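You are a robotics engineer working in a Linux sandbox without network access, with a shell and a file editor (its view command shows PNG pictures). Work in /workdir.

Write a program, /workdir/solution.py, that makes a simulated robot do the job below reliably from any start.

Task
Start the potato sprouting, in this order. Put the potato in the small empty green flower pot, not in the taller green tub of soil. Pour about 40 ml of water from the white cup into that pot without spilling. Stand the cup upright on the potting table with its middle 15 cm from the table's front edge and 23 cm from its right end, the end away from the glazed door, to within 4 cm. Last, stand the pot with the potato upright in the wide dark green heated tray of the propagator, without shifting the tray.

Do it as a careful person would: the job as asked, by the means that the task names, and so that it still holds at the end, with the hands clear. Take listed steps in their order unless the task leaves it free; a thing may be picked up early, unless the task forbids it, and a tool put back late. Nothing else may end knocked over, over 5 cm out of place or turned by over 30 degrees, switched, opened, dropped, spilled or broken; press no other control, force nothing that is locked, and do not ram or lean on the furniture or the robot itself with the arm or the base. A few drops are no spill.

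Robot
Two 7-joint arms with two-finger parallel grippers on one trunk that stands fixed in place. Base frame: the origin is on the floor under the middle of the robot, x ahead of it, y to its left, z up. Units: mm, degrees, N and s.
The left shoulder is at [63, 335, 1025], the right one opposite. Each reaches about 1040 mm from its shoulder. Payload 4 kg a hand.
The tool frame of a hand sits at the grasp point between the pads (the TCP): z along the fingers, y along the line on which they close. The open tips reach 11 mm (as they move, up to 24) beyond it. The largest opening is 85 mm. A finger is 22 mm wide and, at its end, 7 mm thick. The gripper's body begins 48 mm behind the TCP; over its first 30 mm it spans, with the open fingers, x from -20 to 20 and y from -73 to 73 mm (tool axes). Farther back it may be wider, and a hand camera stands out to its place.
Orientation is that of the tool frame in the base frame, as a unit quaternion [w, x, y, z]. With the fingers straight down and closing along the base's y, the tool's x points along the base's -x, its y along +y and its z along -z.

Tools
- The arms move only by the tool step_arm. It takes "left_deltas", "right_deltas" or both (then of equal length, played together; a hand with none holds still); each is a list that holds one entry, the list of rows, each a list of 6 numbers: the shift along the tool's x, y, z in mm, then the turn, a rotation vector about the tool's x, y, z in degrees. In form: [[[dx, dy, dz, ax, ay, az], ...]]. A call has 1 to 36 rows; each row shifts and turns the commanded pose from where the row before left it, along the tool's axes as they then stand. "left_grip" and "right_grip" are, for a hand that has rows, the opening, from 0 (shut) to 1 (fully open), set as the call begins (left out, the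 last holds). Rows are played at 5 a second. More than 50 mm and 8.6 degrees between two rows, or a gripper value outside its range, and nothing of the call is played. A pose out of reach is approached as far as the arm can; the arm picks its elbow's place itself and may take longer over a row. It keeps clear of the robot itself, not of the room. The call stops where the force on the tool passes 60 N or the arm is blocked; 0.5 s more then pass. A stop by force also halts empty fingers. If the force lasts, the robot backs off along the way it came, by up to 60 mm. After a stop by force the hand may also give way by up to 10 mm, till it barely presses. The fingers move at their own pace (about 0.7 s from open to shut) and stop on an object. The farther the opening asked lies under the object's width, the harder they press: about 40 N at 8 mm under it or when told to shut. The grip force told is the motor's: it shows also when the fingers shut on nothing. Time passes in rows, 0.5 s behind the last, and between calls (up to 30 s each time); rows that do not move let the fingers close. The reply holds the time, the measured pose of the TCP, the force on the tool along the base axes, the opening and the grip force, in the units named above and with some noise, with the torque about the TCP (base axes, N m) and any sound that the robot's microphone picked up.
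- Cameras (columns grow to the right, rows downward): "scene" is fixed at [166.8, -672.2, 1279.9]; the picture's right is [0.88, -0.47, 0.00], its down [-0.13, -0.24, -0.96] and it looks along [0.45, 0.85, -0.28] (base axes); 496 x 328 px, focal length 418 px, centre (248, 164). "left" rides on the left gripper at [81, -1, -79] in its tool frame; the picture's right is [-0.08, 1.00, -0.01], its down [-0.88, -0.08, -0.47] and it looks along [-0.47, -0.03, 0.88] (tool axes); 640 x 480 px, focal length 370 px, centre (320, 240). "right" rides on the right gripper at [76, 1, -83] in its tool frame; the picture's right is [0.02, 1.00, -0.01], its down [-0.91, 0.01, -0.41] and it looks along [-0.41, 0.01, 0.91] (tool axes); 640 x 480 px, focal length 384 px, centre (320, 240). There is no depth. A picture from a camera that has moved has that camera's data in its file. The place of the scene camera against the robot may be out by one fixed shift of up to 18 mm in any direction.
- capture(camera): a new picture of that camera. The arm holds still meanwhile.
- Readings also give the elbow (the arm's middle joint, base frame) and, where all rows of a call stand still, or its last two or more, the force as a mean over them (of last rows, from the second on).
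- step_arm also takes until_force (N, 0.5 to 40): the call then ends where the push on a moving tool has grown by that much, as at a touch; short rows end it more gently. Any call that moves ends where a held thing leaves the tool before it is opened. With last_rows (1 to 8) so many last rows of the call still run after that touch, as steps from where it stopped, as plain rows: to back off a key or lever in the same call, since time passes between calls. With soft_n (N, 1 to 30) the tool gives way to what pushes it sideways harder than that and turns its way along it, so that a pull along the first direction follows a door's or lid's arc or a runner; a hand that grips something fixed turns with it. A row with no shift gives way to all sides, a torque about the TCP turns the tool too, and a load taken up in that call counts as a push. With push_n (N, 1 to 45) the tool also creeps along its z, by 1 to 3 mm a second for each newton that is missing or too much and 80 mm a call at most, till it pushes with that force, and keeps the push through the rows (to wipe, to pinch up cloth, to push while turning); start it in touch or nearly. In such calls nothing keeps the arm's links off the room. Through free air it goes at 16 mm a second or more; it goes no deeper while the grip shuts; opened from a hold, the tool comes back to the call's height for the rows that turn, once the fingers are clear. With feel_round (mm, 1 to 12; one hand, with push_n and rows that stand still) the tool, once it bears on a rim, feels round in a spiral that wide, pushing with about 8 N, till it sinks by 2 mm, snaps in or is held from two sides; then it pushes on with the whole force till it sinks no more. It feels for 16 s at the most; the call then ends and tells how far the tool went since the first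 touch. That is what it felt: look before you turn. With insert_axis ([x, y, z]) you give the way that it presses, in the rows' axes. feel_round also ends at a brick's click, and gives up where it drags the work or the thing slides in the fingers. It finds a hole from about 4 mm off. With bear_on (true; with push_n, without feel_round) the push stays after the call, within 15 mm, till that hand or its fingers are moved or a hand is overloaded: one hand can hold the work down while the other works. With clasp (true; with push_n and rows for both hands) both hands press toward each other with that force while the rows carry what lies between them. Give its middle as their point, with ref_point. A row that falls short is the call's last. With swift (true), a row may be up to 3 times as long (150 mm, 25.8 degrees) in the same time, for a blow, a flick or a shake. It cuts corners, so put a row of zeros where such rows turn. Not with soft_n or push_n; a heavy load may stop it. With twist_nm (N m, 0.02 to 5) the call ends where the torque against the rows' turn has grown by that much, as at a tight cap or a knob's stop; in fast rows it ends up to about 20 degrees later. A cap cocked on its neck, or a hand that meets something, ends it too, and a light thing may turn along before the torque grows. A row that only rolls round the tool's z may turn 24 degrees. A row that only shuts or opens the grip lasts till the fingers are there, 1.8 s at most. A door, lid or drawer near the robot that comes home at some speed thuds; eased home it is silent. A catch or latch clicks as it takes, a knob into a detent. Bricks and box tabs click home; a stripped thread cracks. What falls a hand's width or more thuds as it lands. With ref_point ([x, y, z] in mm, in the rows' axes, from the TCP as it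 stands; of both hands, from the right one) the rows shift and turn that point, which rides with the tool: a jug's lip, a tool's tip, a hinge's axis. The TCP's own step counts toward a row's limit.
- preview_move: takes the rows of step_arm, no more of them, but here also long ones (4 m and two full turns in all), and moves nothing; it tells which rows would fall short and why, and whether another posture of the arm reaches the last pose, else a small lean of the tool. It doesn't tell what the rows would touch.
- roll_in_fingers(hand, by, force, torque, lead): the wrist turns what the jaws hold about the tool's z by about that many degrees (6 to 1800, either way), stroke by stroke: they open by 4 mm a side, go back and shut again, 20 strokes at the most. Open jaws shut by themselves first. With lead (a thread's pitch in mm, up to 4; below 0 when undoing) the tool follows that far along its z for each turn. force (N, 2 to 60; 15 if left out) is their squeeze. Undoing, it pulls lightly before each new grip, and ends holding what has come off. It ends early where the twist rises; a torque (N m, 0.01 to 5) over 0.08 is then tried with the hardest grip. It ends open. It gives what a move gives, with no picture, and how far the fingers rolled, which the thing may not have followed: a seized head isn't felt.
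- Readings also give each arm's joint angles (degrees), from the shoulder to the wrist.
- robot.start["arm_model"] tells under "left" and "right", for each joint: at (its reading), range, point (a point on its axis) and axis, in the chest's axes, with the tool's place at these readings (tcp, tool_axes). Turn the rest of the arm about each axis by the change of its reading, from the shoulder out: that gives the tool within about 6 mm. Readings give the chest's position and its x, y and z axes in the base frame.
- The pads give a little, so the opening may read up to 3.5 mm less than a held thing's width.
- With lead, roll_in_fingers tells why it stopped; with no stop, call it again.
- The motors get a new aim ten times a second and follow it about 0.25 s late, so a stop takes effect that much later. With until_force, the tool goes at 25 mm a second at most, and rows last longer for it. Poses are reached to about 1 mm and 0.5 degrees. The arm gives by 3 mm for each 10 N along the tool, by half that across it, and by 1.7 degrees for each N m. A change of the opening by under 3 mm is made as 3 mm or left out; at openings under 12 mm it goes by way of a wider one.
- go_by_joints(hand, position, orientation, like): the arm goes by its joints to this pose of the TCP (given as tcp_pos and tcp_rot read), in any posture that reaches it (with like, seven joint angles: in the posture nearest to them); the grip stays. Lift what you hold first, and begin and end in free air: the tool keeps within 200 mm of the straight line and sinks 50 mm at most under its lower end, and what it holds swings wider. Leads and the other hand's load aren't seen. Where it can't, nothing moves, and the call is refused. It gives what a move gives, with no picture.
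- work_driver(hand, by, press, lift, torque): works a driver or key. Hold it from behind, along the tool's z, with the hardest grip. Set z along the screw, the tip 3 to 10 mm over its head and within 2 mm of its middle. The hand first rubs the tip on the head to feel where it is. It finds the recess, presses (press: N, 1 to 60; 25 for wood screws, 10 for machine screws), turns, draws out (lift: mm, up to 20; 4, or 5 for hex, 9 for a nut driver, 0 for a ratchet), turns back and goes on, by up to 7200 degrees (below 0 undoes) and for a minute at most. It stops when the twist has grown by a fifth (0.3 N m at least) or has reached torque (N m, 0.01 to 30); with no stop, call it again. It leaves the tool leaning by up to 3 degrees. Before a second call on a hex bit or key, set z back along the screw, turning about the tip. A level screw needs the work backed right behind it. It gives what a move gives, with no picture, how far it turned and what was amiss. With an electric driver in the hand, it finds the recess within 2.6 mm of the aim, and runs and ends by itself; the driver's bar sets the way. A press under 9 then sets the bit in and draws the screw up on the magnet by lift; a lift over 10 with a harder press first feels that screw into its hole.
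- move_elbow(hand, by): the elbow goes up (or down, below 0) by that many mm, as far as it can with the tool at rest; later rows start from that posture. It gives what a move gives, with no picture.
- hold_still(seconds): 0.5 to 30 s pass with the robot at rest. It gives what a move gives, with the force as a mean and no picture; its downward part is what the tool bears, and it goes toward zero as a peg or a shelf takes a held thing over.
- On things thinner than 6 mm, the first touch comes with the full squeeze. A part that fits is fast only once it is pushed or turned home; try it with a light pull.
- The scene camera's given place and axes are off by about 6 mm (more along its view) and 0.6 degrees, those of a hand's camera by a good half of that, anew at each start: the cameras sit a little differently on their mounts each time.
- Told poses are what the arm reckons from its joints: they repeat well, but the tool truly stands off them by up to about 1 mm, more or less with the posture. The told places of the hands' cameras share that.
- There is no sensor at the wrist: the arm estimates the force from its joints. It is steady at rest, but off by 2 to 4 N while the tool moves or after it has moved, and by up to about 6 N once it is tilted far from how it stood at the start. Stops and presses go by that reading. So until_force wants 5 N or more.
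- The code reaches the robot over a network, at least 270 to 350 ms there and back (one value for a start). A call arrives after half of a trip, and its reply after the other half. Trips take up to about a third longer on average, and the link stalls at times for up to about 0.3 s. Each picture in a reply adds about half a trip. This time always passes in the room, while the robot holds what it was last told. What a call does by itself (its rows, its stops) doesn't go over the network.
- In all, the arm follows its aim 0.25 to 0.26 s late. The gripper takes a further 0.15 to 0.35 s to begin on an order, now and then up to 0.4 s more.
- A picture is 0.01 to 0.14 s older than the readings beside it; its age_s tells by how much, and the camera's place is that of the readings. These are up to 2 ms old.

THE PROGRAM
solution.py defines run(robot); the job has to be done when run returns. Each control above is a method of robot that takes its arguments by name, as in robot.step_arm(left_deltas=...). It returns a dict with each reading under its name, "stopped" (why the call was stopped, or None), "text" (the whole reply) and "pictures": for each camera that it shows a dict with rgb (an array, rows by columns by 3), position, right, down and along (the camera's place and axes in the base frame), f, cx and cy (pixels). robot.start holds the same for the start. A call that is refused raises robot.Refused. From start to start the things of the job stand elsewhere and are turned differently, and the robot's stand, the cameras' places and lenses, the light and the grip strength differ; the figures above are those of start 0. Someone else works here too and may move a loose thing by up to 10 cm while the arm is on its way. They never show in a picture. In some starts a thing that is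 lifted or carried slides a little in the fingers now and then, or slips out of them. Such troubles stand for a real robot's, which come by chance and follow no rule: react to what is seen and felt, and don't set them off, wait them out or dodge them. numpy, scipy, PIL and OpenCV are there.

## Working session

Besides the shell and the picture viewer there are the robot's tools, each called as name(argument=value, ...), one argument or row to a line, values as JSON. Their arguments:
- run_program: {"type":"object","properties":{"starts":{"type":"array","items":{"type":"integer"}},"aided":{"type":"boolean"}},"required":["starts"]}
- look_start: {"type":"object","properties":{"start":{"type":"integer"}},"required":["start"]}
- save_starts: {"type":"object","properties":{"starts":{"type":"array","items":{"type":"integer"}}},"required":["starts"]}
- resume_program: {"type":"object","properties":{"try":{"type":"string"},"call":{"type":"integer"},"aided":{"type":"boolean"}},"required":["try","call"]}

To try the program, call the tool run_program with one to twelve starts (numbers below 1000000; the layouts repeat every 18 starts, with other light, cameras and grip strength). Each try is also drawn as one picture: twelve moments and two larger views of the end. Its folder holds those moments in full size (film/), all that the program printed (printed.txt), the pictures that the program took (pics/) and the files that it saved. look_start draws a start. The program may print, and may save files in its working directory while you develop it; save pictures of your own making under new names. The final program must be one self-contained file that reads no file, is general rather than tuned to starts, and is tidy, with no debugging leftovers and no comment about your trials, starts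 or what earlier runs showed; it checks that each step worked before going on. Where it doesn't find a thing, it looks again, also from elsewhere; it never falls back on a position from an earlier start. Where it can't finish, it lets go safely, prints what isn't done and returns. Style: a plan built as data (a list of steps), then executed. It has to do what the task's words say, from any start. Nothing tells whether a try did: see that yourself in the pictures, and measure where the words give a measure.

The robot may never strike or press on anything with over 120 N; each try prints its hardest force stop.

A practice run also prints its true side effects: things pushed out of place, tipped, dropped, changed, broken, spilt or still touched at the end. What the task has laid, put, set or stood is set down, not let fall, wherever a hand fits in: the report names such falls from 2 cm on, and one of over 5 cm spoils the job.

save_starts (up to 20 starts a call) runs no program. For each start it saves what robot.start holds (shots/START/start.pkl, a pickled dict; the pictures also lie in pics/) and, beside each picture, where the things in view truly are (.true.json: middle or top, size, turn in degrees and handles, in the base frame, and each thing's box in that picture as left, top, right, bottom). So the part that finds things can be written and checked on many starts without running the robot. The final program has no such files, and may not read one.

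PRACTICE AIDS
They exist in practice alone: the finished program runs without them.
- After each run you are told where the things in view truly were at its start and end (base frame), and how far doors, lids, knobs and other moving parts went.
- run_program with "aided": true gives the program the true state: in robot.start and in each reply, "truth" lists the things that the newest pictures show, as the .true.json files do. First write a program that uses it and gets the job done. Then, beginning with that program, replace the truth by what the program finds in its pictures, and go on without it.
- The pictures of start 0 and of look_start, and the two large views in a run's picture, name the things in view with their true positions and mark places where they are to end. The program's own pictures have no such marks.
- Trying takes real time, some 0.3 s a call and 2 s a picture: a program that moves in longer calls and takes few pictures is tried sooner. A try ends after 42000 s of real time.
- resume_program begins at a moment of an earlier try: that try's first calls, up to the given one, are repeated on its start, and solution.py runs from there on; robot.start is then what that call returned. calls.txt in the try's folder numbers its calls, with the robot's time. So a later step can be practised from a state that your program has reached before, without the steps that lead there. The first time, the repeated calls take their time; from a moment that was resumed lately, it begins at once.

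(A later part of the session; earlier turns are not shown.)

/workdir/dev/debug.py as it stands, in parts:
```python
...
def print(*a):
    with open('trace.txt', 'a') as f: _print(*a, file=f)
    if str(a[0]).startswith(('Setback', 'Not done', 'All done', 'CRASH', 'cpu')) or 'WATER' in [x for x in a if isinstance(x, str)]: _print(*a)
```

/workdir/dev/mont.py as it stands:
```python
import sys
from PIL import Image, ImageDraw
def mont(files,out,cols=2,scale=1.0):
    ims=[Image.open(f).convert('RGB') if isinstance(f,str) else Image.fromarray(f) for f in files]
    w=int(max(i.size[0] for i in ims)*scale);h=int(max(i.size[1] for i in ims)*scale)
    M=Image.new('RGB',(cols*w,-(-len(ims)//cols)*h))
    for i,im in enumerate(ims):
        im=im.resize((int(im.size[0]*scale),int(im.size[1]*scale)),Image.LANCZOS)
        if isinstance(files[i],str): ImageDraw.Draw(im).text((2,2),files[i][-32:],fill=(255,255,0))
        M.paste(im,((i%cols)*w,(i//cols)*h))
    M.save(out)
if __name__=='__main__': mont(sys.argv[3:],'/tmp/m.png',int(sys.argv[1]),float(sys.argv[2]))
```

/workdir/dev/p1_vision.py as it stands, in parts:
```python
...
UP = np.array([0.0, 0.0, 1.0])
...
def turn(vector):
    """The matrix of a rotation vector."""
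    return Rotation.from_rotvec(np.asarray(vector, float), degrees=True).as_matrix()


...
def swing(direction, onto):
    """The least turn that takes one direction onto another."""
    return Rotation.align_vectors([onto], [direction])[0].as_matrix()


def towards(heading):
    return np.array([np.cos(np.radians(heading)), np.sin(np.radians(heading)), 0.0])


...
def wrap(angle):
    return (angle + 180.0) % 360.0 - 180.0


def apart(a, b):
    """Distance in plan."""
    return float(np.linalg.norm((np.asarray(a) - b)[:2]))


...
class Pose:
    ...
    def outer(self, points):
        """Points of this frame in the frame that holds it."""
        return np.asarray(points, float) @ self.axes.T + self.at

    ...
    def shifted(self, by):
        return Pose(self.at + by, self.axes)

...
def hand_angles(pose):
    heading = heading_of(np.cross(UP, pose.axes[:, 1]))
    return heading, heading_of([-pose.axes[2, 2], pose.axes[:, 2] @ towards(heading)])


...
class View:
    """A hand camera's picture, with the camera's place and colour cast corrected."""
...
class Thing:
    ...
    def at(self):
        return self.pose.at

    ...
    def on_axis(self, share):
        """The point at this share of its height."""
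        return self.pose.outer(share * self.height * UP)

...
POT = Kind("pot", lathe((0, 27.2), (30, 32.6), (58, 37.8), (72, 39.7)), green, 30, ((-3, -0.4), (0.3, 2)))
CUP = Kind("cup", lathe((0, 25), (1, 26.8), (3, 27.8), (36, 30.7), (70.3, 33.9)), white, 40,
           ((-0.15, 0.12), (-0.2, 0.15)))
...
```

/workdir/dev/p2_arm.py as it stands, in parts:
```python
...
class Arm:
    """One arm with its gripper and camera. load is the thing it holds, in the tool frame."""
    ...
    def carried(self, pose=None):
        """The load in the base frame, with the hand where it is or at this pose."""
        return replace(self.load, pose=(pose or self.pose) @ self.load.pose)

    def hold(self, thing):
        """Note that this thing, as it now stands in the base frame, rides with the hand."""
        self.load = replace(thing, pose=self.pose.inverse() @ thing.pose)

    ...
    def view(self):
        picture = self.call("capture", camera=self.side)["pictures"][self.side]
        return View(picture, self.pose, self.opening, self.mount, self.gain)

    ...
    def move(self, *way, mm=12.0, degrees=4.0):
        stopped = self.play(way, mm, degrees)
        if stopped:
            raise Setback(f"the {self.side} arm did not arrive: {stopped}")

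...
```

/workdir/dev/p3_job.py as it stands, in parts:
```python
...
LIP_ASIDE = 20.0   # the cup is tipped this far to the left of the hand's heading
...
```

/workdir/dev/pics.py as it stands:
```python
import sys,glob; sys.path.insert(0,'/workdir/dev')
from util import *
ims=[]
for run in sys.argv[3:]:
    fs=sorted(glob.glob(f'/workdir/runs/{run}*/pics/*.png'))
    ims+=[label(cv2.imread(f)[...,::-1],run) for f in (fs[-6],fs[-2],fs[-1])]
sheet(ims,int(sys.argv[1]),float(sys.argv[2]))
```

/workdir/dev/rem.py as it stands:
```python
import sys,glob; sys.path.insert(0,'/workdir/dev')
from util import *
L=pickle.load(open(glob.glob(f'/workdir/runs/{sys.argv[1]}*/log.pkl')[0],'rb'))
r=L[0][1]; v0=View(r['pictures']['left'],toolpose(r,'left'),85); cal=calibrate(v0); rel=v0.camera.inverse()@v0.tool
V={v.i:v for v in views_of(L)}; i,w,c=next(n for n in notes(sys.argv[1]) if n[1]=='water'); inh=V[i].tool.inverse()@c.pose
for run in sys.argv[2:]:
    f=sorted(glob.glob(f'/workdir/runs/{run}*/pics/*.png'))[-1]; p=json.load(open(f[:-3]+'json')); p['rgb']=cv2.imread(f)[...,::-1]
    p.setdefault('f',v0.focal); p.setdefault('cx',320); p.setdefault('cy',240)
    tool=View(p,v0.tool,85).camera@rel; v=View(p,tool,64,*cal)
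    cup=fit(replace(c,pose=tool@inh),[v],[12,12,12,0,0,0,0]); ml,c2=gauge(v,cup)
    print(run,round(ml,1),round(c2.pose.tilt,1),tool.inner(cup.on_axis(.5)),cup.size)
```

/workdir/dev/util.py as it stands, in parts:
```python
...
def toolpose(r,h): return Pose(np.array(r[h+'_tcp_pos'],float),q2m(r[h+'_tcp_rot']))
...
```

View /tmp/m.png

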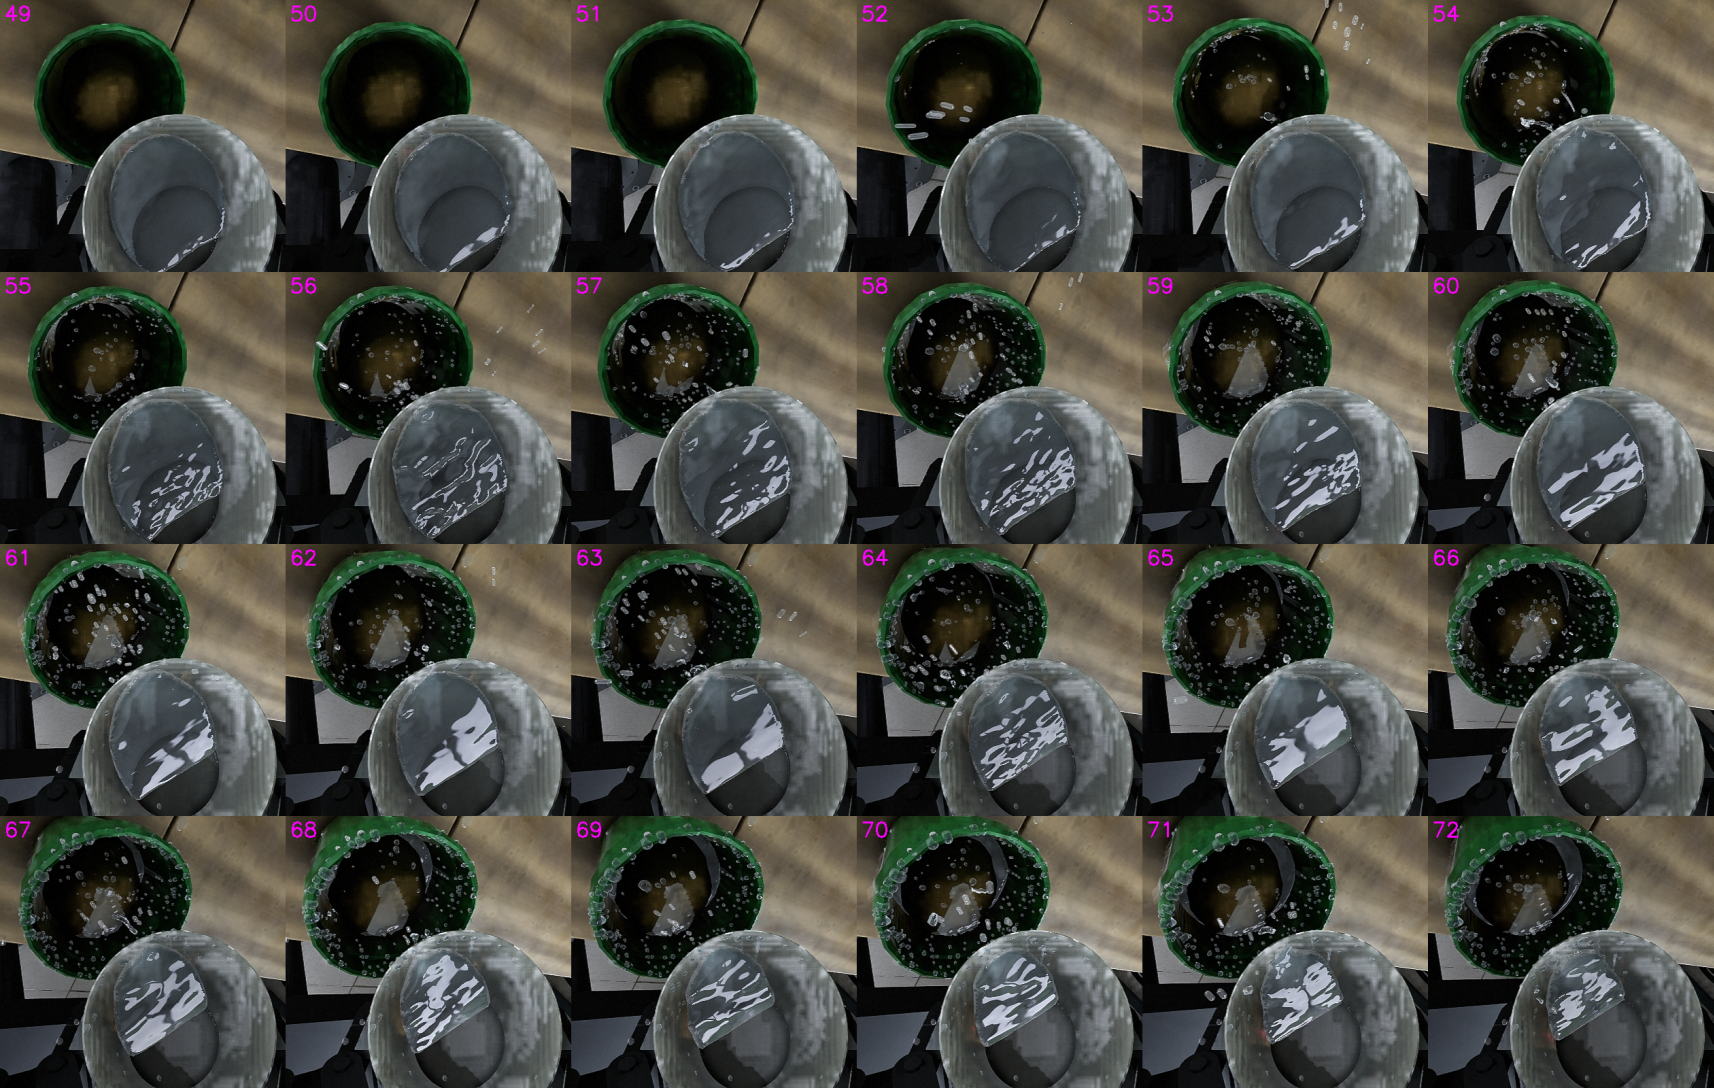

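```bash
cd /workdir && cat > dev/pourtest.py <<'E'

def run(robot):
    global calibrate
    calibrate = lambda v: (Pose(np.array(MOUNT_AT), np.array(MOUNT_AXES)), np.array(GAIN))
    arm = Arm(robot, 'left')
    def truth(n): return [t for t in arm.readings['truth'] if t['name'] == n][0]
    def potnow(): return Thing(POT, Pose(np.array(truth('nursery pot')['centre']) - 36 * UP))
    arm.hold(Thing(CUP, Pose(arm.pose.outer([-6, 0, 10.0]) - 35 * UP)))
    home = arm.aim; pot = potnow()
    def pose(tilt, along=0, side=0, margin=8, pot=pot):
        cup, ahead = arm.carried(home), towards(hand_angles(home)[0] + LIP_ASIDE)
        wall = np.radians(tilt + 5)
        lip = pot.on_axis(1) + along * ahead + side * np.cross(UP, ahead) + (margin + min((np.sqrt(pot.radius ** 2 - side ** 2) + along) / np.tan(wall), cup.height * np.cos(wall))) * UP
        return Pose(lip, turn(tilt * np.cross(UP, ahead))) @ Pose(-cup.radius * ahead, swing(cup.pose.axes[:, 2], UP)) @ home.shifted(-cup.on_axis(1))
    def go(first, last, rate, chunk=99, **k):
        pot = potnow(); kk = {'pot': pot, **k}
        arm.move(*[pose(t, **kk) for t in np.linspace(0, first, 7)], mm=15, degrees=4)
        ts = np.linspace(first, last, int((last - first) / rate) + 1)[1:]; t = first
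        for i in range(0, len(ts), chunk):
            if apart(potnow().at, pot.at) > 8: print('MOVED at', t); break
            arm.move(*[pose(t, **kk) for t in ts[i:i + chunk]], degrees=8); t = ts[i:i + chunk][-1]
            if i % 12 == 6 : arm.view()
            else: time.sleep(0.6)
        arm.move(*[pose(x, **kk) for x in np.linspace(t, 0, 12)[1:]], home, mm=15, degrees=8)
        if t < last: go(t - 3, last, rate, chunk, **k)
    import time
    TEST
    arm.move(home.shifted([-55, -10, 20])); arm.view(); arm.move(home); arm.view()
E
cat > dev/pt.sh <<'E'
#!/bin/sh
cd /workdir; cat dev/p1_vision.py dev/p2_arm.py dev/p3_job.py > solution.py
python - "${2:-015_start4}" >> solution.py <<'P'
import sys; sys.path.insert(0,'/workdir/dev')
from util import *
r=pickle.load(open(glob.glob(f'/workdir/runs/{sys.argv[1]}*/log.pkl')[0],'rb'))[0][1]
m,g=calibrate(View(r['pictures']['left'],toolpose(r,'left'),85))
print('MOUNT_AT, MOUNT_AXES, GAIN =',(m.at.tolist(),m.axes.tolist(),g.tolist()))
P
sed "s/TEST/$1/" dev/pourtest.py >> solution.py
E
dev/pt.sh "go(48,55,1.0,chunk=2,pot=Thing(POT,pot.pose.shifted([-20,-130,0])))"
```

```text
(no output)
```

resume_program(
  try="015_start4",
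  call=52,
  aided=true,
)

```text
start 4: the program ran to its end; ended at 111 s after 11 calls; force stops 0; side effects: degreaser cup is still touched; something was spilt; picture: runs/025_start4/film.png
truly, at the start (base frame, mm): potato middle [514.0, 247.0, 928.0], turned -114.0 degrees; nursery pot middle [506.0, 30.0, 940.0], turned 141.0 degrees; degreaser cup middle [515.0, -138.0, 940.0], turned -93.0 degrees; potting table top top [521.0, -18.0, 904.0], turned -93.0 degrees; propagator tray top [761.0, -31.0, 908.0], turned -93.0 degrees; grow light switch middle [710.0, -159.0, 1247.0], turned to -14.0 degrees (shut -14.0, open 14.0); propagator heat dial middle [645.0, 75.0, 930.0], turned to 0.0 degrees (shut 0.0, open 180.0); clay pot middle [577.0, 353.0, 958.0], turned -125.0 degrees
truly, at the end (base frame, mm): potato middle [507.0, 32.0, 936.0], turned -1.0 degrees; nursery pot middle [508.0, 31.0, 940.0], turned 143.0 degrees; degreaser cup middle [422.0, -1.0, 1021.0], turned -53.0 degrees; propagator tray top [761.0, -31.0, 908.0], turned -93.0 degrees; propagator heat dial middle [645.0, 75.0, 930.0], turned to 0.0 degrees (shut 0.0, open 180.0); grow light switch middle [710.0, -159.0, 1247.0], turned to -14.0 degrees (shut -14.0, open 14.0); clay pot middle [577.0, 353.0, 958.0], turned -125.0 degrees; heated propagator middle [771.0, -32.0, 1082.0], turned -93.0 degrees; garden rag middle [740.0, -406.0, 906.0], its own corners [[653.0, -360.0, 905.0], [653.0, -361.0, 907.0], [830.0, -374.0, 907.0], [831.0, -372.0, 905.0]], 57% lying open
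truly, parts that move: grow light switch turns from -14 (shut) to 14 (open) degrees: -14 at the start, -14 to -14 on the way, -14 at the end; propagator heat dial turns from 0 (shut) to 180 (open) degrees: 0 at the start, 0 to 0 on the way, 0 at the end
```

```bash
cd /workdir && tail -3 runs/025*/calls.txt
```

```text
61 108.5 s capture
62 110.7 s step_arm
63 111.1 s capture
```

```bash
cd /workdir && python dev/rem.py 015_start4 025; sed -i 's/(fs\[-6\],fs\[-2\],fs\[-1\])/fs[-3:-1]/' dev/pics.py; python dev/pics.py 2 1 025; dev/pt.sh "go(50,57,1.0,chunk=2,pot=Thing(POT,pot.pose.shifted([-20,-130,0])))"
```

```text
025 56.4 0.5 [-6.42  0.11  9.87] 0.9973663561692893
```

View /tmp/m.png

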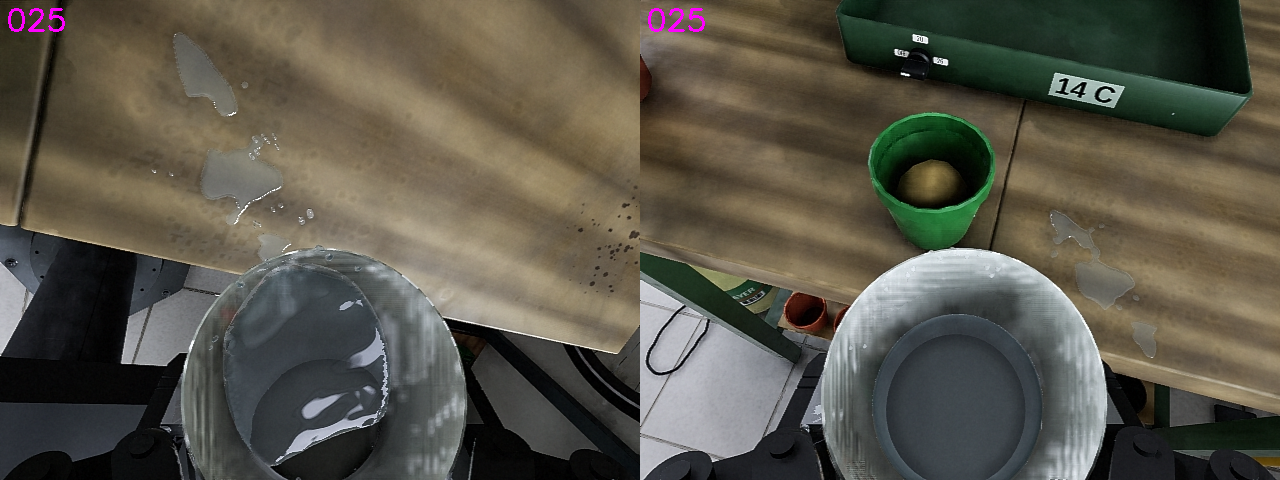

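resume_program(
  try="025_start4",
  call=63,
  aided=true,
)

```text
start 4: the program ran to its end; ended at 135 s after 11 calls; force stops 0; side effects: spilled 6 ml or g; degreaser cup is still touched; something was spilt; picture: runs/026_start4/film.png
truly, at the start (base frame, mm): potato middle [514.0, 247.0, 928.0], turned -114.0 degrees; nursery pot middle [506.0, 30.0, 940.0], turned 141.0 degrees; degreaser cup middle [515.0, -138.0, 940.0], turned -93.0 degrees; potting table top top [521.0, -18.0, 904.0], turned -93.0 degrees; propagator tray top [761.0, -31.0, 908.0], turned -93.0 degrees; grow light switch middle [710.0, -159.0, 1247.0], turned to -14.0 degrees (shut -14.0, open 14.0); propagator heat dial middle [645.0, 75.0, 930.0], turned to 0.0 degrees (shut 0.0, open 180.0); clay pot middle [577.0, 353.0, 958.0], turned -125.0 degrees
truly, at the end (base frame, mm): potato middle [507.0, 32.0, 936.0], turned -1.0 degrees; nursery pot middle [508.0, 31.0, 940.0], turned 143.0 degrees; degreaser cup middle [423.0, 0.0, 1021.0], turned -53.0 degrees; propagator tray top [761.0, -31.0, 908.0], turned -93.0 degrees; propagator heat dial middle [645.0, 75.0, 930.0], turned to 0.0 degrees (shut 0.0, open 180.0); grow light switch middle [710.0, -159.0, 1247.0], turned to -14.0 degrees (shut -14.0, open 14.0); clay pot middle [577.0, 353.0, 958.0], turned -125.0 degrees; heated propagator middle [771.0, -32.0, 1082.0], turned -93.0 degrees; garden rag middle [740.0, -406.0, 906.0], its own corners [[653.0, -360.0, 905.0], [653.0, -361.0, 907.0], [830.0, -374.0, 907.0], [831.0, -372.0, 905.0]], 57% lying open
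truly, parts that move: grow light switch turns from -14 (shut) to 14 (open) degrees: -14 at the start, -14 to -14 on the way, -14 at the end; propagator heat dial turns from 0 (shut) to 180 (open) degrees: 0 at the start, 0 to 0 on the way, 0 at the end
```

```bash
cd /workdir && tail -2 runs/026*/calls.txt;  python dev/rem.py 015_start4 026
```

```text
73 134.0 s step_arm
74 134.4 s capture
026 54.3 0.6 [-6.39  0.1   9.74] 0.9973663561692893
```

```bash
cd /workdir && python - <<'E'
s=open('dev/pourtest.py').read()
s=s.replace("""    import time
""","""    def eased(a, b, seconds): return a + (b - a) * (1 - np.cos(np.linspace(0, np.pi, int(seconds * 5) + 1)[1:])) / 2
    def smooth(first, last, seconds, dwell=1.0, **k):
        pot = potnow(); kk = {'pot': pot, **k}
        arm.move(pose(0, **kk), mm=8)
        arm.move(*[pose(t, **kk) for t in eased(0, first, 4)], mm=40, degrees=8)
        arm.view()
        if apart(potnow().at, pot.at) > 8: print('MOVED before'); return
        ts = eased(first, last, seconds)
        arm.move(*[pose(t, **kk) for t in ts], degrees=8)
        arm.view(); time.sleep(dwell)
        arm.move(*[pose(t, **kk) for t in eased(last, 0, 3)], mm=40, degrees=8)
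        arm.move(home, mm=8)
    import time
""")
open('dev/pourtest.py','w').write(s)
E
dev/pt.sh "smooth(48,72,4,side=22,along=-8)"
```

```text
(no output)
```

resume_program(
  try="015_start4",
  call=52,
  aided=true,
)

```text
start 4: the program ran to its end; ended at 103 s after 7 calls; force stops 0; side effects: degreaser cup is still touched; picture: runs/027_start4/film.png
truly, at the start (base frame, mm): potato middle [514.0, 247.0, 928.0], turned -114.0 degrees; nursery pot middle [506.0, 30.0, 940.0], turned 141.0 degrees; degreaser cup middle [515.0, -138.0, 940.0], turned -93.0 degrees; potting table top top [521.0, -18.0, 904.0], turned -93.0 degrees; propagator tray top [761.0, -31.0, 908.0], turned -93.0 degrees; grow light switch middle [710.0, -159.0, 1247.0], turned to -14.0 degrees (shut -14.0, open 14.0); propagator heat dial middle [645.0, 75.0, 930.0], turned to 0.0 degrees (shut 0.0, open 180.0); clay pot middle [577.0, 353.0, 958.0], turned -125.0 degrees
truly, at the end (base frame, mm): potato middle [524.0, 36.0, 936.0], turned -3.0 degrees; nursery pot middle [525.0, 35.0, 940.0], turned 142.0 degrees; degreaser cup middle [419.0, -1.0, 1022.0], turned -53.0 degrees; propagator tray top [761.0, -31.0, 908.0], turned -93.0 degrees; propagator heat dial middle [645.0, 75.0, 930.0], turned to 0.0 degrees (shut 0.0, open 180.0); grow light switch middle [710.0, -159.0, 1247.0], turned to -14.0 degrees (shut -14.0, open 14.0); clay pot middle [577.0, 353.0, 958.0], turned -125.0 degrees; heated propagator middle [771.0, -32.0, 1082.0], turned -93.0 degrees; garden rag middle [740.0, -406.0, 906.0], its own corners [[653.0, -360.0, 905.0], [653.0, -361.0, 907.0], [830.0, -374.0, 907.0], [831.0, -372.0, 905.0]], 57% lying open
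truly, parts that move: grow light switch turns from -14 (shut) to 14 (open) degrees: -14 at the start, -14 to -14 on the way, -14 at the end; propagator heat dial turns from 0 (shut) to 180 (open) degrees: 0 at the start, 0 to 0 on the way, 0 at the end
MOVED before
```

```bash
cd /workdir && dev/pt.sh "go(48,72,1,chunk=1,side=22,along=-8)"
```

```text
(no output)
```

resume_program(
  try="015_start4",
  call=52,
  aided=true,
)

```text
start 4: the program ran to its end; ended at 144 s after 32 calls; force stops 0; side effects: spilled 6 ml or g; degreaser cup is still touched; something was spilt; picture: runs/028_start4/film.png
truly, at the start (base frame, mm): potato middle [514.0, 247.0, 928.0], turned -114.0 degrees; nursery pot middle [506.0, 30.0, 940.0], turned 141.0 degrees; degreaser cup middle [515.0, -138.0, 940.0], turned -93.0 degrees; potting table top top [521.0, -18.0, 904.0], turned -93.0 degrees; propagator tray top [761.0, -31.0, 908.0], turned -93.0 degrees; grow light switch middle [710.0, -159.0, 1247.0], turned to -14.0 degrees (shut -14.0, open 14.0); propagator heat dial middle [645.0, 75.0, 930.0], turned to 0.0 degrees (shut 0.0, open 180.0); clay pot middle [577.0, 353.0, 958.0], turned -125.0 degrees
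truly, at the end (base frame, mm): potato middle [507.0, 33.0, 936.0], turned -4.0 degrees; nursery pot middle [508.0, 32.0, 940.0], turned 141.0 degrees; degreaser cup middle [422.0, -1.0, 1022.0], turned -53.0 degrees; propagator tray top [761.0, -31.0, 908.0], turned -93.0 degrees; propagator heat dial middle [645.0, 75.0, 930.0], turned to 0.0 degrees (shut 0.0, open 180.0); grow light switch middle [710.0, -159.0, 1247.0], turned to -14.0 degrees (shut -14.0, open 14.0); clay pot middle [577.0, 353.0, 958.0], turned -125.0 degrees; heated propagator middle [771.0, -32.0, 1082.0], turned -93.0 degrees; garden rag middle [740.0, -406.0, 906.0], its own corners [[653.0, -360.0, 905.0], [653.0, -361.0, 907.0], [830.0, -374.0, 907.0], [831.0, -372.0, 905.0]], 57% lying open
truly, parts that move: grow light switch turns from -14 (shut) to 14 (open) degrees: -14 at the start, -14 to -14 on the way, -14 at the end; propagator heat dial turns from 0 (shut) to 180 (open) degrees: 0 at the start, 0 to 0 on the way, 0 at the end
```

```bash
cd /workdir && python dev/rem.py 015_start4 027 028; python dev/pics.py 2 1 027 028
```

```text
027 56.2 2.7 [-6.17 -0.17  7.81] 0.9973663561692893
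028 20.1 0.6 [-6.21  0.01  9.34] 0.9973663561692893
```

View /tmp/m.png

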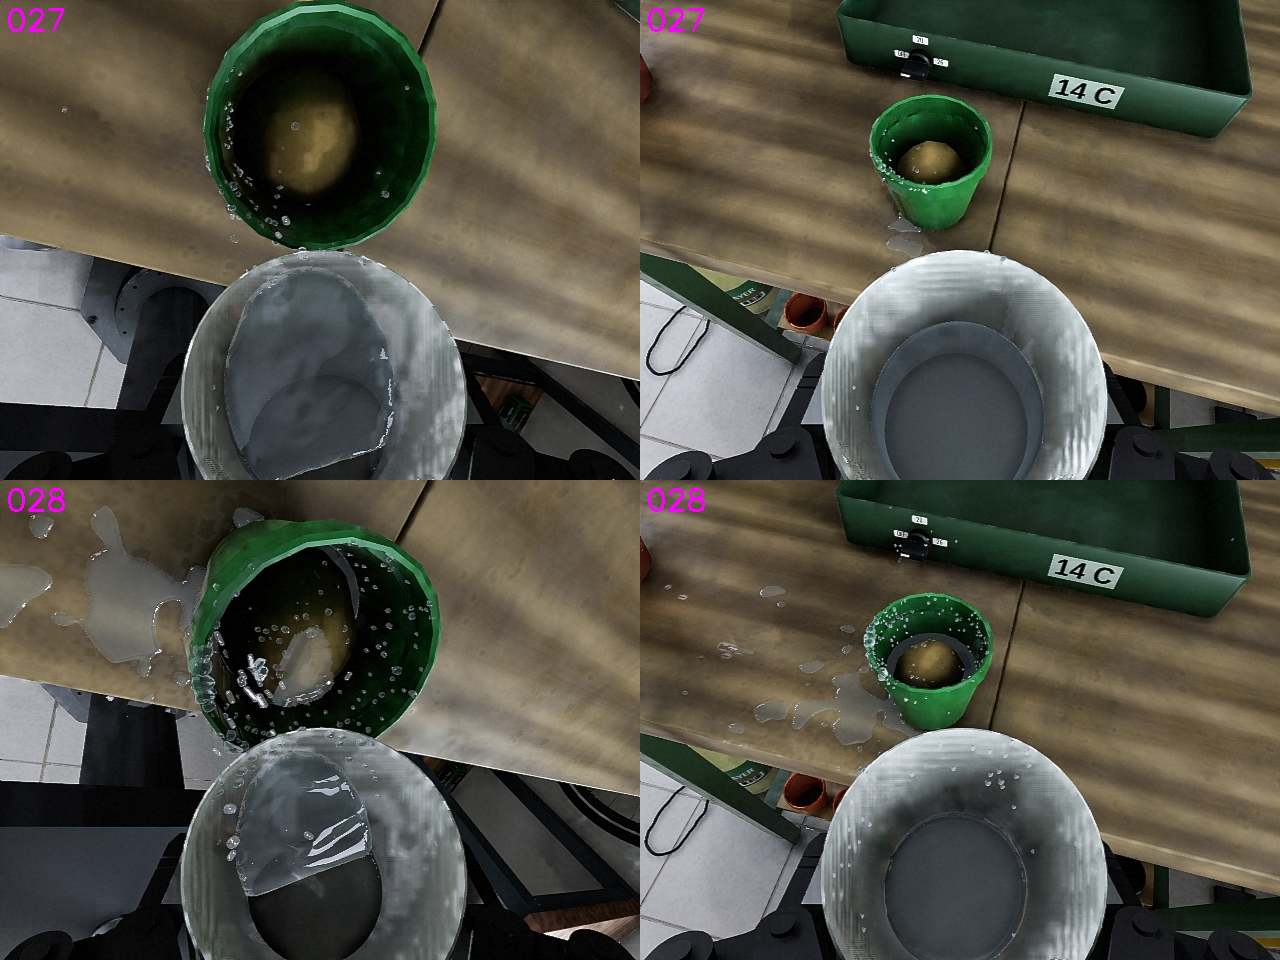

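```bash
cd /workdir; python - <<'E'
import sys; sys.path.insert(0,'/workdir/dev')
from util import *
L=pickle.load(open('/workdir/runs/015_start4/log.pkl','rb'))
R={}
for i,(t,r) in enumerate(L):
    before=R.get('clock'); R.update(r)
    if t=='step_arm' and (i in(50,53,69,71,74,116,124,140) or 74<i<116 and i%4==0):
        print(i,len(r['args']['left_deltas'][0]),'rows',round(R['clock']-before,1),'s',np.array(R['left_joint angles']),np.array(R['left_tcp_pos']),np.array(R['left_force']),np.round(R['left_elbow']))
E
tail -9 runs/027*/calls.txt
```

```text
50 12 rows 4.5 s [  66.6   20.3   -6.5  106.9   61.3   63.5 -117.6] [ 417.4   -3.4 1031.9] [0.9 0.2 0.2] [ 123.  199. 1420.]
53 25 rows 7.2 s [ 17.3  18.5 -20.5  94.1  -3.1  46.9 -54.7] [ 474.     1.9 1026.1] [-1.4 -0.6  0.3] [ 187.  296. 1425.]
69 11 rows 3.7 s [  61.6   22.1   -2.8  104.4   64.    57.9 -113. ] [ 477.4    4.6 1033.1] [-0.3  0.   1.7] [ 140.  193. 1415.]
71 5 rows 2.4 s [  68.    20.5   -5.4  107.3   62.    63.9 -118.3] [ 417.4   -2.7 1032.6] [0.5 1.1 1.8] [ 120.  196. 1419.]
74 25 rows 7.1 s [ 17.9  18.4 -19.4  93.9  -3.8  47.3 -53.8] [ 474.5    3.  1026.8] [ 0.5 -1.4  0.8] [ 186.  295. 1425.]
76 1 rows 1.7 s [ 17.   18.7 -19.8  93.7  -5.1  47.6 -52.7] [ 475.     3.4 1026.6] [ 0.4 -1.1  0.3] [ 189.  297. 1424.]
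80 1 rows 1.8 s [ 15.4  19.2 -20.5  93.4  -7.1  48.2 -51. ] [ 474.8    3.3 1026. ] [ 1.5 -2.5  0.6] [ 193.  299. 1423.]
84 1 rows 1.7 s [ 13.7  19.9 -21.2  92.8  -9.3  49.1 -49.1] [ 476.2    4.  1025. ] [-0.8 -2.   0.6] [ 199.  302. 1421.]
88 1 rows 1.7 s [ 12.2  20.8 -21.8  92.  -11.2  50.5 -47.7] [ 476.2    4.  1024.6] [0.2 0.4 1.2] [ 205.  305. 1419.]
92 1 rows 1.7 s [ 10.5  21.5 -22.5  91.7 -13.3  51.1 -45.9] [ 477.1    4.7 1024.3] [-0.8 -1.3  0.5] [ 210.  308. 1417.]
96 1 rows 1.8 s [  9.1  22.  -23.1  91.5 -15.1  51.8 -44.4] [ 477.2    5.3 1024.3] [-0.1 -1.1  0. ] [ 215.  311. 1416.]
100 1 rows 1.8 s [  7.5  23.  -23.8  90.8 -17.1  52.9 -42.8] [ 478.2    5.6 1024.1] [-0.5 -2.8  1. ] [ 222.  315. 1413.]
104 1 rows 1.7 s [  6.2  23.8 -24.3  90.3 -18.6  53.9 -41.7] [ 478.3    6.  1023.7] [-0.2  0.8  0. ] [ 227.  318. 1411.]
108 1 rows 1.8 s [  4.7  24.7 -24.9  89.8 -20.3  55.  -40.4] [ 479.1    6.6 1023.5] [ 0.3 -0.3  1.3] [ 233.  322. 1408.]
112 1 rows 1.7 s [  3.5  25.7 -25.4  89.2 -21.7  56.2 -39.4] [ 479.9    7.7 1023.3] [-0.4 -0.9  0.3] [ 240.  325. 1405.]
116 11 rows 3.8 s [  63.4   22.4   -0.5  104.8   64.2   57.1 -113.2] [ 478.1    5.4 1030.5] [-0.5  0.6  1.9] [ 137.  189. 1414.]
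124 30 rows 8.4 s [  2.2  33.3 -28.3  76.  -11.2  61.  -42.7] [ 552.8   20.3 1023.7] [-2.1  0.3  0.6] [ 288.  327. 1378.]
140 11 rows 3.8 s [  55.1   24.7    3.6   99.1   60.6   47.9 -101.5] [ 554.5   22.1 1028.1] [-1.8 -0.4  2.1] [ 165.  188. 1407.]
51 88.2 s capture
52 88.8 s capture
53 91.4 s step_arm
54 96.3 s step_arm
55 96.8 s capture
56 100.2 s step_arm
57 100.6 s capture
58 102.7 s step_arm
59 103.1 s capture
```

View /workdir/runs/027_start4/film.png

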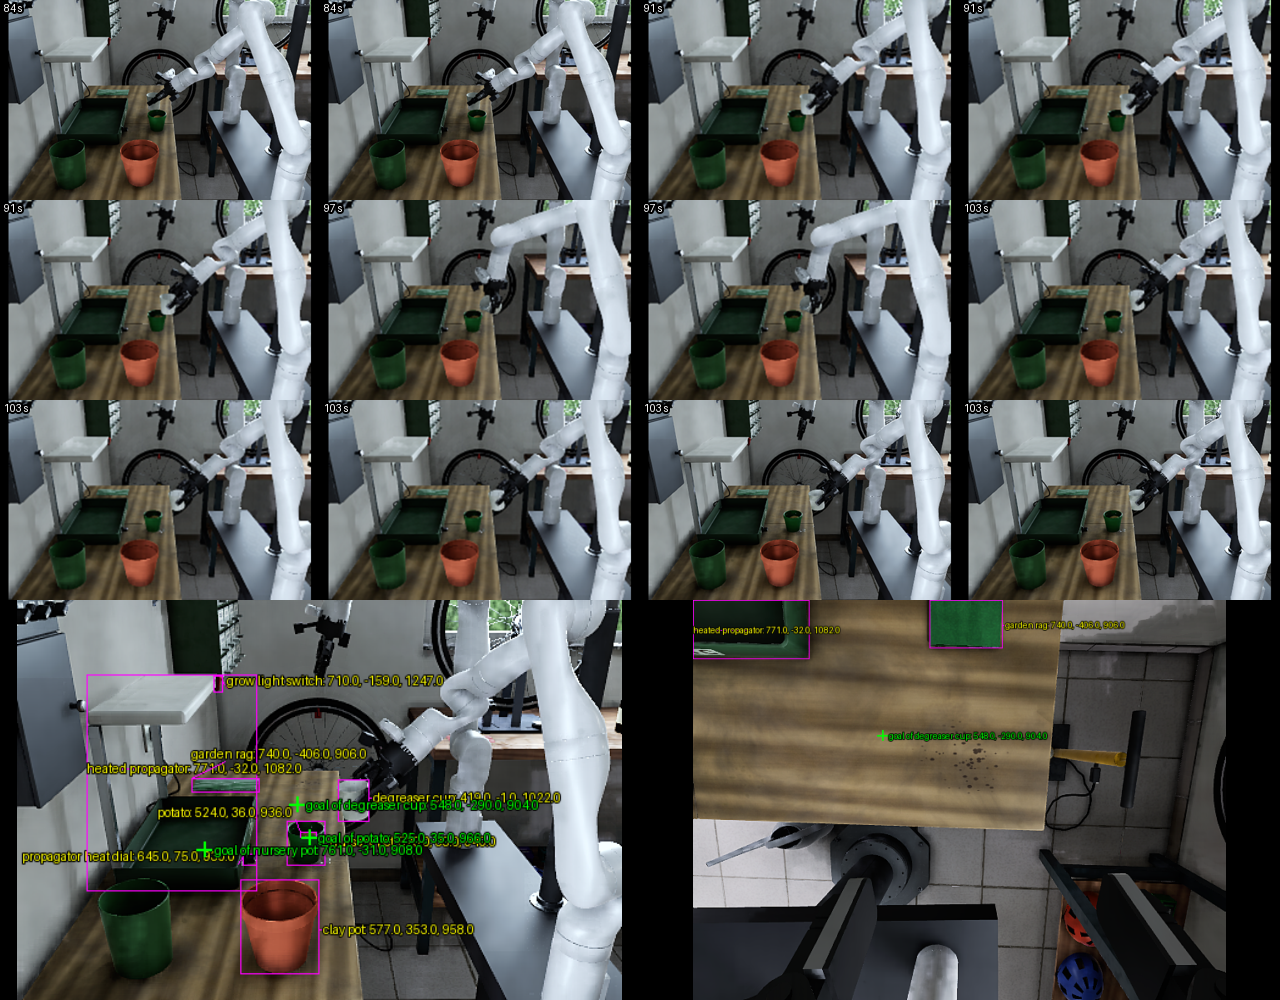

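```bash
cd /workdir && cat > dev/moves.py <<'E'
import sys,os; sys.path.insert(0,'/workdir/dev')
from util import *
for f in sorted(sum([glob.glob(f'/workdir/runs/{a}*/log.pkl') for a in sys.argv[1:]],[])):
    L=pickle.load(open(f,'rb')); R={}; last={}
    for i,(t,r) in enumerate(L):
        P=dict(R); R.update(r)
        for o in r.get('truth') or []:
            n=o['name']
            if n not in ('potato','nursery pot','degreaser cup'): continue
            c=np.array(o['centre'])
            if n in last:
                j,c0,y0,held0,t0=last[n]
            held=any(Q and Q[h+'_gripper_force']>6 and np.linalg.norm(np.array(Q[h+'_tcp_pos'])-c)<45 for h in('left','right') for Q in (R,))
            if n in last and apart(c,c0)>5 and not held and not held0 and not (n=='potato' and 'nursery pot' in last and apart(c0,last['nursery pot'][1])<15):
                d={h:np.array(R[h+'_tcp_pos'])-c0 for h in('left','right')}; h=min(d,key=lambda h:np.linalg.norm(d[h]))
                print(f.split('/')[3],j,i,str(t)[:4],t0,R['clock'],n[-6:],c0,'by',c-c0,'yaw',round(wrap(o['yaw']-y0)),'tilt',o['tilt'],h,np.round(d[h]))
            last[n]=(i,c,o['yaw'],held,R['clock'])
E
python dev/moves.py 0
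```

```text
004_start0 44 45 tilt 70.8 74.6 ry pot [498.  45. 938.] by [ 8. 10.  0.] yaw -7 tilt 0 right [-58. -41.  64.]
004_start0 44 45 tilt 70.8 74.6 er cup [517. -75. 949.] by [-80.  78.  13.] yaw -6 tilt 46 right [-77.  79.  53.]
004_start0 84 85 tilt 136.8 145.4 ry pot [508.  57. 938.] by [5. 3. 0.] yaw 2 tilt 0 right [-54. -58.  74.]
004_start0 84 85 tilt 136.8 145.4 er cup [440.   5. 959.] by [13. -5. 11.] yaw -2 tilt 42 right [14. -6. 53.]
004_start0 92 93 tilt 155.6 162.2 er cup [453.   0. 970.] by [-11.   5. -11.] yaw 2 tilt 38 right [-12.   4.  32.]
004_start0 101 102 carr 173.6 178.7 er cup [444.   4. 960.] by [ 136. -225.  -22.] yaw 4 tilt 0 left [-26. 191.  32.]
005_start0 19 20 pre 36.7 40.3 ry pot [ 500.   46. 1009.] by [ -12. -102.  -74.] yaw -40 tilt 82 left [ -43. -114.   40.]
005_start0 19 20 pre 36.7 40.3 er cup [ 511. -105.  938.] by [ 76. -69.   7.] yaw 94 tilt 19 left [-54.  37. 111.]
005_start0 20 21 snap 40.3 40.3 er cup [ 587. -174.  945.] by [7. 7. 0.] yaw 1 tilt 18 left [-130.  106.  104.]
005_start0 21 22 at 40.3 44.6 er cup [ 594. -167.  945.] by [-22.  14.  -7.] yaw -31 tilt 0 left [ 1. -0.  4.]
005_start0 90 91 at 183.3 186.8 potato [511.  12. 924.] by [4. 7. 1.] yaw 11 tilt 123 right [-22. -68.  18.]
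005_start0 90 91 at 183.3 186.8 ry pot [488. -56. 935.] by [14.  9.  1.] yaw -7 tilt 81 right [1. 0. 7.]
005_start0 92 93 grip 186.8 189.7 potato [515.  19. 925.] by [15. 11. -1.] yaw 49 tilt 127 right [-26. -75.  18.]
005_start0 92 93 grip 186.8 189.7 ry pot [501. -46. 936.] by [11. 10. -1.] yaw -19 tilt 82 right [-12. -10.   7.]
006_start0 5 6 over 13.3 15.9 potato [539. 281. 926.] by [-12. -13.   0.] yaw 1 tilt 28 left [ 1.  0. 85.]
006_start0 6 7 snap 15.9 15.9 potato [527. 268. 926.] by [-41. -43.  -1.] yaw 0 tilt 37 left [13. 13. 85.]
006_start0 7 8 down 15.9 18.4 potato [486. 225. 925.] by [-5. -6.  1.] yaw -3 tilt 3 left [-0. -0. 16.]
006_start0 15 16 grip 28.5 31.0 ry pot [499.  46. 938.] by [ 5. -4.  0.] yaw 11 tilt 0 left [ 0.  0. 59.]
009_start1 54 55 hold 105.1 109.0 ry pot [459.  93. 942.] by [ 23. -41.  -6.] yaw -42 tilt 0 left [-37. -12.  79.]
010_start1 8 9 step 20.2 25.8 potato [514. 216. 924.] by [34. 76.  0.] yaw 1 tilt 3 left [-16.  55.  68.]
010_start2 12 13 step 28.4 30.9 potato [487. 165. 917.] by [ 23. 115.   0.] yaw -3 tilt 20 left [11. 12. 48.]
010_start3 20 21 step 39.9 42.1 potato [615. 206. 932.] by [17. -9. -7.] yaw -16 tilt 134 left [-51. -23. 111.]
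015_start4 9 10 capt 24.6 24.6 potato [514. 246. 928.] by [ -8. -84.   1.] yaw 10 tilt 23 left [-15. -38.  82.]
015_start4 10 11 prev 24.6 24.6 potato [506. 162. 929.] by [ -9. -11.  -2.] yaw 4 tilt 36 left [-7. 46. 81.]
015_start4 116 117 prev 159.1 159.1 ry pot [508.  31. 940.] by [48. -3.  1.] yaw -6 tilt 2 left [-30. -26.  90.]
015_start4 117 118 step 159.1 161.5 ry pot [556.  28. 941.] by [28. 19. -1.] yaw -33 tilt 0 left [-144.   -6.   89.]
015_start7 10 11 step 24.3 26.7 potato [443. 206. 924.] by [ 75. -24.   0.] yaw 37 tilt 5 left [-14.   6.  52.]
```

```bash
cd /workdir && cat > dev/raw.py <<'E'
import sys,os; sys.path.insert(0,'/workdir/dev')
from util import *
L=pickle.load(open(glob.glob(f'/workdir/runs/{sys.argv[1]}*/log.pkl')[0],'rb')); R={}; prev=None
for i,(t,r) in enumerate(L):
    R.update(r)
    if int(sys.argv[2])<=i<=int(sys.argv[3]):
        T={o['name']:o for o in r.get('truth') or []}
        s=[(list(map(int,T[n]['centre'])),int(T[n]['yaw']),T[n]['tilt']) if n in T else None for n in('nursery pot','potato')]
        extra=[l for l in r['text'].split('\n') if l and not l.startswith(('left','right','chest','clock'))]
        if s!=prev: print(i,str(t)[:4],R['clock'],*s,np.round(R['left_tcp_pos']),np.round(R['left_force']),str(extra)[:60] if t!='capture' else '')
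        prev=s
E
python dev/raw.py 015_start4 30 163; echo; python dev/raw.py 009_start1 25 60; echo;  python dev/raw.py 015_start7 38 180
```

```text
30 capt 56.9 ([506, 30, 940], 141, 0) ([509, 28, 983], -36, 56) [507.  28. 998.] [ 1. -1.  2.] 
31 step 59.7 ([508, 31, 940], 143, 0) ([507, 31, 936], -1, 101) [507.  28. 998.] [ 1. -1.  2.] []
32 step 62.0 ([508, 31, 940], 143, 0) ([507, 32, 936], -1, 99) [507.  28. 998.] [ 1. -1.  3.] []
117 prev 159.1 ([556, 28, 941], 137, 2) ([558, 27, 941], 4, 111) [ 478.    5. 1030.] [-0.  1.  2.] ['every row is in reach']
118 step 161.5 ([584, 47, 940], 104, 0) ([584, 49, 937], -54, 87) [ 412.   22. 1030.] [1. 1. 1.] []

25 step 54.6 ([460, 93, 936], 21, 0) ([459, 93, 1034], 131, 41) [ 460.   92. 1047.] [ 1. -0. -0.] []
26 capt 54.6 ([460, 93, 936], 21, 0) ([459, 94, 1034], 131, 41) [ 460.   92. 1047.] [ 1. -0. -0.] 
27 step 57.3 ([460, 93, 936], 21, 0) ([460, 94, 995], 131, 41) [ 460.   92. 1008.] [-1. -0. -1.] []
28 step 59.8 ([460, 93, 936], 21, 0) ([459, 94, 984], 131, 41) [460.  92. 997.] [ 0. -0.  0.] []
29 step 62.0 ([458, 96, 936], 26, 0) ([457, 98, 932], 115, 42) [460.  92. 997.] [ 0. -0.  1.] []
54 step 105.1 ([459, 93, 942], 26, 2) ([457, 95, 938], 117, 39) [ 422.   81. 1021.] [-0.  0.  0.] []
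55 hold 109.0 ([482, 52, 936], -16, 0) ([484, 52, 934], 49, 64) [ 422.   81. 1021.] [0. 1. 0.] []
56 step 115.2 ([482, 52, 936], -16, 0) ([484, 52, 934], 49, 65) [ 422.   81. 1028.] [-1. -0.  1.] []

38 capt 64.4 ([449, 77, 937], -94, 0) ([450, 76, 981], -28, 18) [449.  76. 995.] [ 1. -2.  1.] 
39 step 67.1 ([451, 78, 937], -86, 0) ([449, 78, 931], -46, 45) [449.  76. 995.] [ 2. -2.  2.] []
77 step 113.1 ([448, 77, 937], -79, 0) ([447, 76, 931], -39, 44) [ 418.   54. 1022.] [1. 1. 0.] []
78 capt 113.1 ([448, 77, 937], -79, 0) ([447, 76, 931], -39, 45) [ 418.   54. 1022.] [1. 1. 0.] 
84 capt 117.7 ([448, 76, 937], -79, 0) ([447, 76, 931], -39, 45) [ 418.   55. 1021.] [ 1. -2.  1.] 
91 step 123.9 ([448, 76, 937], -79, 0) ([447, 76, 931], -38, 44) [ 420.   56. 1020.] [ 1. -0.  1.] []
92 capt 123.9 ([449, 76, 937], -78, 0) ([448, 76, 931], -39, 45) [ 420.   56. 1020.] [ 1. -0.  1.] 
93 step 125.4 ([449, 76, 937], -78, 0) ([447, 76, 931], -39, 45) [ 420.   57. 1020.] [ 1. -1.  0.] []
99 step 129.9 ([449, 76, 937], -78, 0) ([447, 76, 931], -38, 45) [ 420.   57. 1020.] [ 3. -0.  2.] []
101 step 131.4 ([449, 76, 937], -78, 0) ([447, 76, 931], -39, 45) [ 421.   58. 1020.] [ 1. -0.  1.] []
106 step 136.5 ([449, 76, 937], -78, 0) ([448, 76, 931], -39, 45) [ 419.   55. 1028.] [-2.  0.  0.] []
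108 step 138.7 ([449, 76, 937], -78, 0) ([448, 76, 931], -38, 45) [ 359.   43. 1029.] [ 1. -0.  1.] []
180 step 232.9 ([449, 77, 937], -78, 0) ([448, 76, 933], -37, 46) [ 470.  410. 1219.] [1. 0. 1.] []
```

```bash
cd /workdir && cat > dev/watch.py <<'E'
import time
def run(robot):
    time.sleep(DELAY); prev=None
    for k in range(COUNT):
        r=robot.preview_move(left_deltas=[[[0,0,0,0,0,0]]])
        T={o['name']:o for o in r.get('truth') or []}
        s=[(list(map(int,T[n]['centre'])),int(T[n]['yaw']),T[n]['tilt']) if n in T else None for n in('nursery pot','potato')]
        if s!=prev: print(k,*s)
        prev=s
    print(robot.hold_still(seconds=0.5)['clock'])
E
sed 's/DELAY/0/;s/COUNT/20/' dev/watch.py > solution.py
```

```text
(no output)
```

resume_program(
  try="015_start4",
  call=116,
  aided=true,
)

```text
start 4: the program ran to its end; ended at 168 s after 21 calls; force stops 0; side effects: spilled 12 ml or g; degreaser cup is still touched; something was spilt; picture: runs/029_start4/film.png
truly, at the start (base frame, mm): potato middle [514.0, 247.0, 928.0], turned -114.0 degrees; nursery pot middle [506.0, 30.0, 940.0], turned 141.0 degrees; degreaser cup middle [515.0, -138.0, 940.0], turned -93.0 degrees; potting table top top [521.0, -18.0, 904.0], turned -93.0 degrees; propagator tray top [761.0, -31.0, 908.0], turned -93.0 degrees; grow light switch middle [710.0, -159.0, 1247.0], turned to -14.0 degrees (shut -14.0, open 14.0); propagator heat dial middle [645.0, 75.0, 930.0], turned to 0.0 degrees (shut 0.0, open 180.0); clay pot middle [577.0, 353.0, 958.0], turned -125.0 degrees
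truly, at the end (base frame, mm): potato middle [584.0, 49.0, 937.0], turned -54.0 degrees; nursery pot middle [584.0, 47.0, 940.0], turned 104.0 degrees; degreaser cup middle [484.0, 10.0, 1021.0], turned -53.0 degrees; potting table top top [521.0, -18.0, 904.0], turned -93.0 degrees; propagator tray top [761.0, -31.0, 908.0], turned -93.0 degrees; propagator heat dial middle [645.0, 75.0, 930.0], turned to 0.0 degrees (shut 0.0, open 180.0); heated propagator middle [771.0, -32.0, 1082.0], turned -93.0 degrees; grow light switch middle [710.0, -159.0, 1247.0], turned to -14.0 degrees (shut -14.0, open 14.0); clay pot middle [577.0, 353.0, 958.0], turned -125.0 degrees; garden rag middle [740.0, -406.0, 906.0], its own corners [[653.0, -360.0, 905.0], [653.0, -361.0, 907.0], [830.0, -374.0, 907.0], [831.0, -372.0, 905.0]], 57% lying open
truly, parts that move: grow light switch turns from -14 (shut) to 14 (open) degrees: -14 at the start, -14 to -14 on the way, -14 at the end; propagator heat dial turns from 0 (shut) to 180 (open) degrees: 0 at the start, 0 to 0 on the way, 0 at the end
0 ([550, 29, 941], 135, 1) ([549, 30, 937], -4, 102)
1 ([580, 33, 941], 125, 0) ([580, 35, 941], -20, 100)
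2 ([583, 42, 941], 117, 1) ([583, 40, 941], -36, 94)
3 ([584, 47, 940], 104, 0) ([584, 49, 937], -54, 87)
168.2
```

```bash
cd /workdir && sed 's/DELAY/0.17/;s/COUNT/8/' dev/watch.py > solution.py
```

```text
(no output)
```

resume_program(
  try="015_start4",
  call=116,
  aided=true,
)

```text
start 4: the program ran to its end; ended at 164 s after 9 calls; force stops 0; side effects: spilled 12 ml or g; degreaser cup is still touched; something was spilt; picture: runs/030_start4/film.png
truly, at the start (base frame, mm): potato middle [514.0, 247.0, 928.0], turned -114.0 degrees; nursery pot middle [506.0, 30.0, 940.0], turned 141.0 degrees; degreaser cup middle [515.0, -138.0, 940.0], turned -93.0 degrees; potting table top top [521.0, -18.0, 904.0], turned -93.0 degrees; propagator tray top [761.0, -31.0, 908.0], turned -93.0 degrees; grow light switch middle [710.0, -159.0, 1247.0], turned to -14.0 degrees (shut -14.0, open 14.0); propagator heat dial middle [645.0, 75.0, 930.0], turned to 0.0 degrees (shut 0.0, open 180.0); clay pot middle [577.0, 353.0, 958.0], turned -125.0 degrees
truly, at the end (base frame, mm): potato middle [584.0, 49.0, 937.0], turned -54.0 degrees; nursery pot middle [584.0, 47.0, 940.0], turned 104.0 degrees; degreaser cup middle [484.0, 10.0, 1021.0], turned -53.0 degrees; potting table top top [521.0, -18.0, 904.0], turned -93.0 degrees; propagator tray top [761.0, -31.0, 908.0], turned -93.0 degrees; propagator heat dial middle [645.0, 75.0, 930.0], turned to 0.0 degrees (shut 0.0, open 180.0); heated propagator middle [771.0, -32.0, 1082.0], turned -93.0 degrees; grow light switch middle [710.0, -159.0, 1247.0], turned to -14.0 degrees (shut -14.0, open 14.0); clay pot middle [577.0, 353.0, 958.0], turned -125.0 degrees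; garden rag middle [740.0, -406.0, 906.0], its own corners [[653.0, -360.0, 905.0], [653.0, -361.0, 907.0], [830.0, -374.0, 907.0], [831.0, -372.0, 905.0]], 57% lying open
truly, parts that move: grow light switch turns from -14 (shut) to 14 (open) degrees: -14 at the start, -14 to -14 on the way, -14 at the end; propagator heat dial turns from 0 (shut) to 180 (open) degrees: 0 at the start, 0 to 0 on the way, 0 at the end
0 ([572, 25, 940], 134, 0) ([571, 23, 936], 7, 121)
1 ([582, 38, 940], 121, 0) ([580, 34, 935], 0, 120)
2 ([584, 47, 940], 104, 0) ([584, 49, 937], -54, 87)
163.7
```

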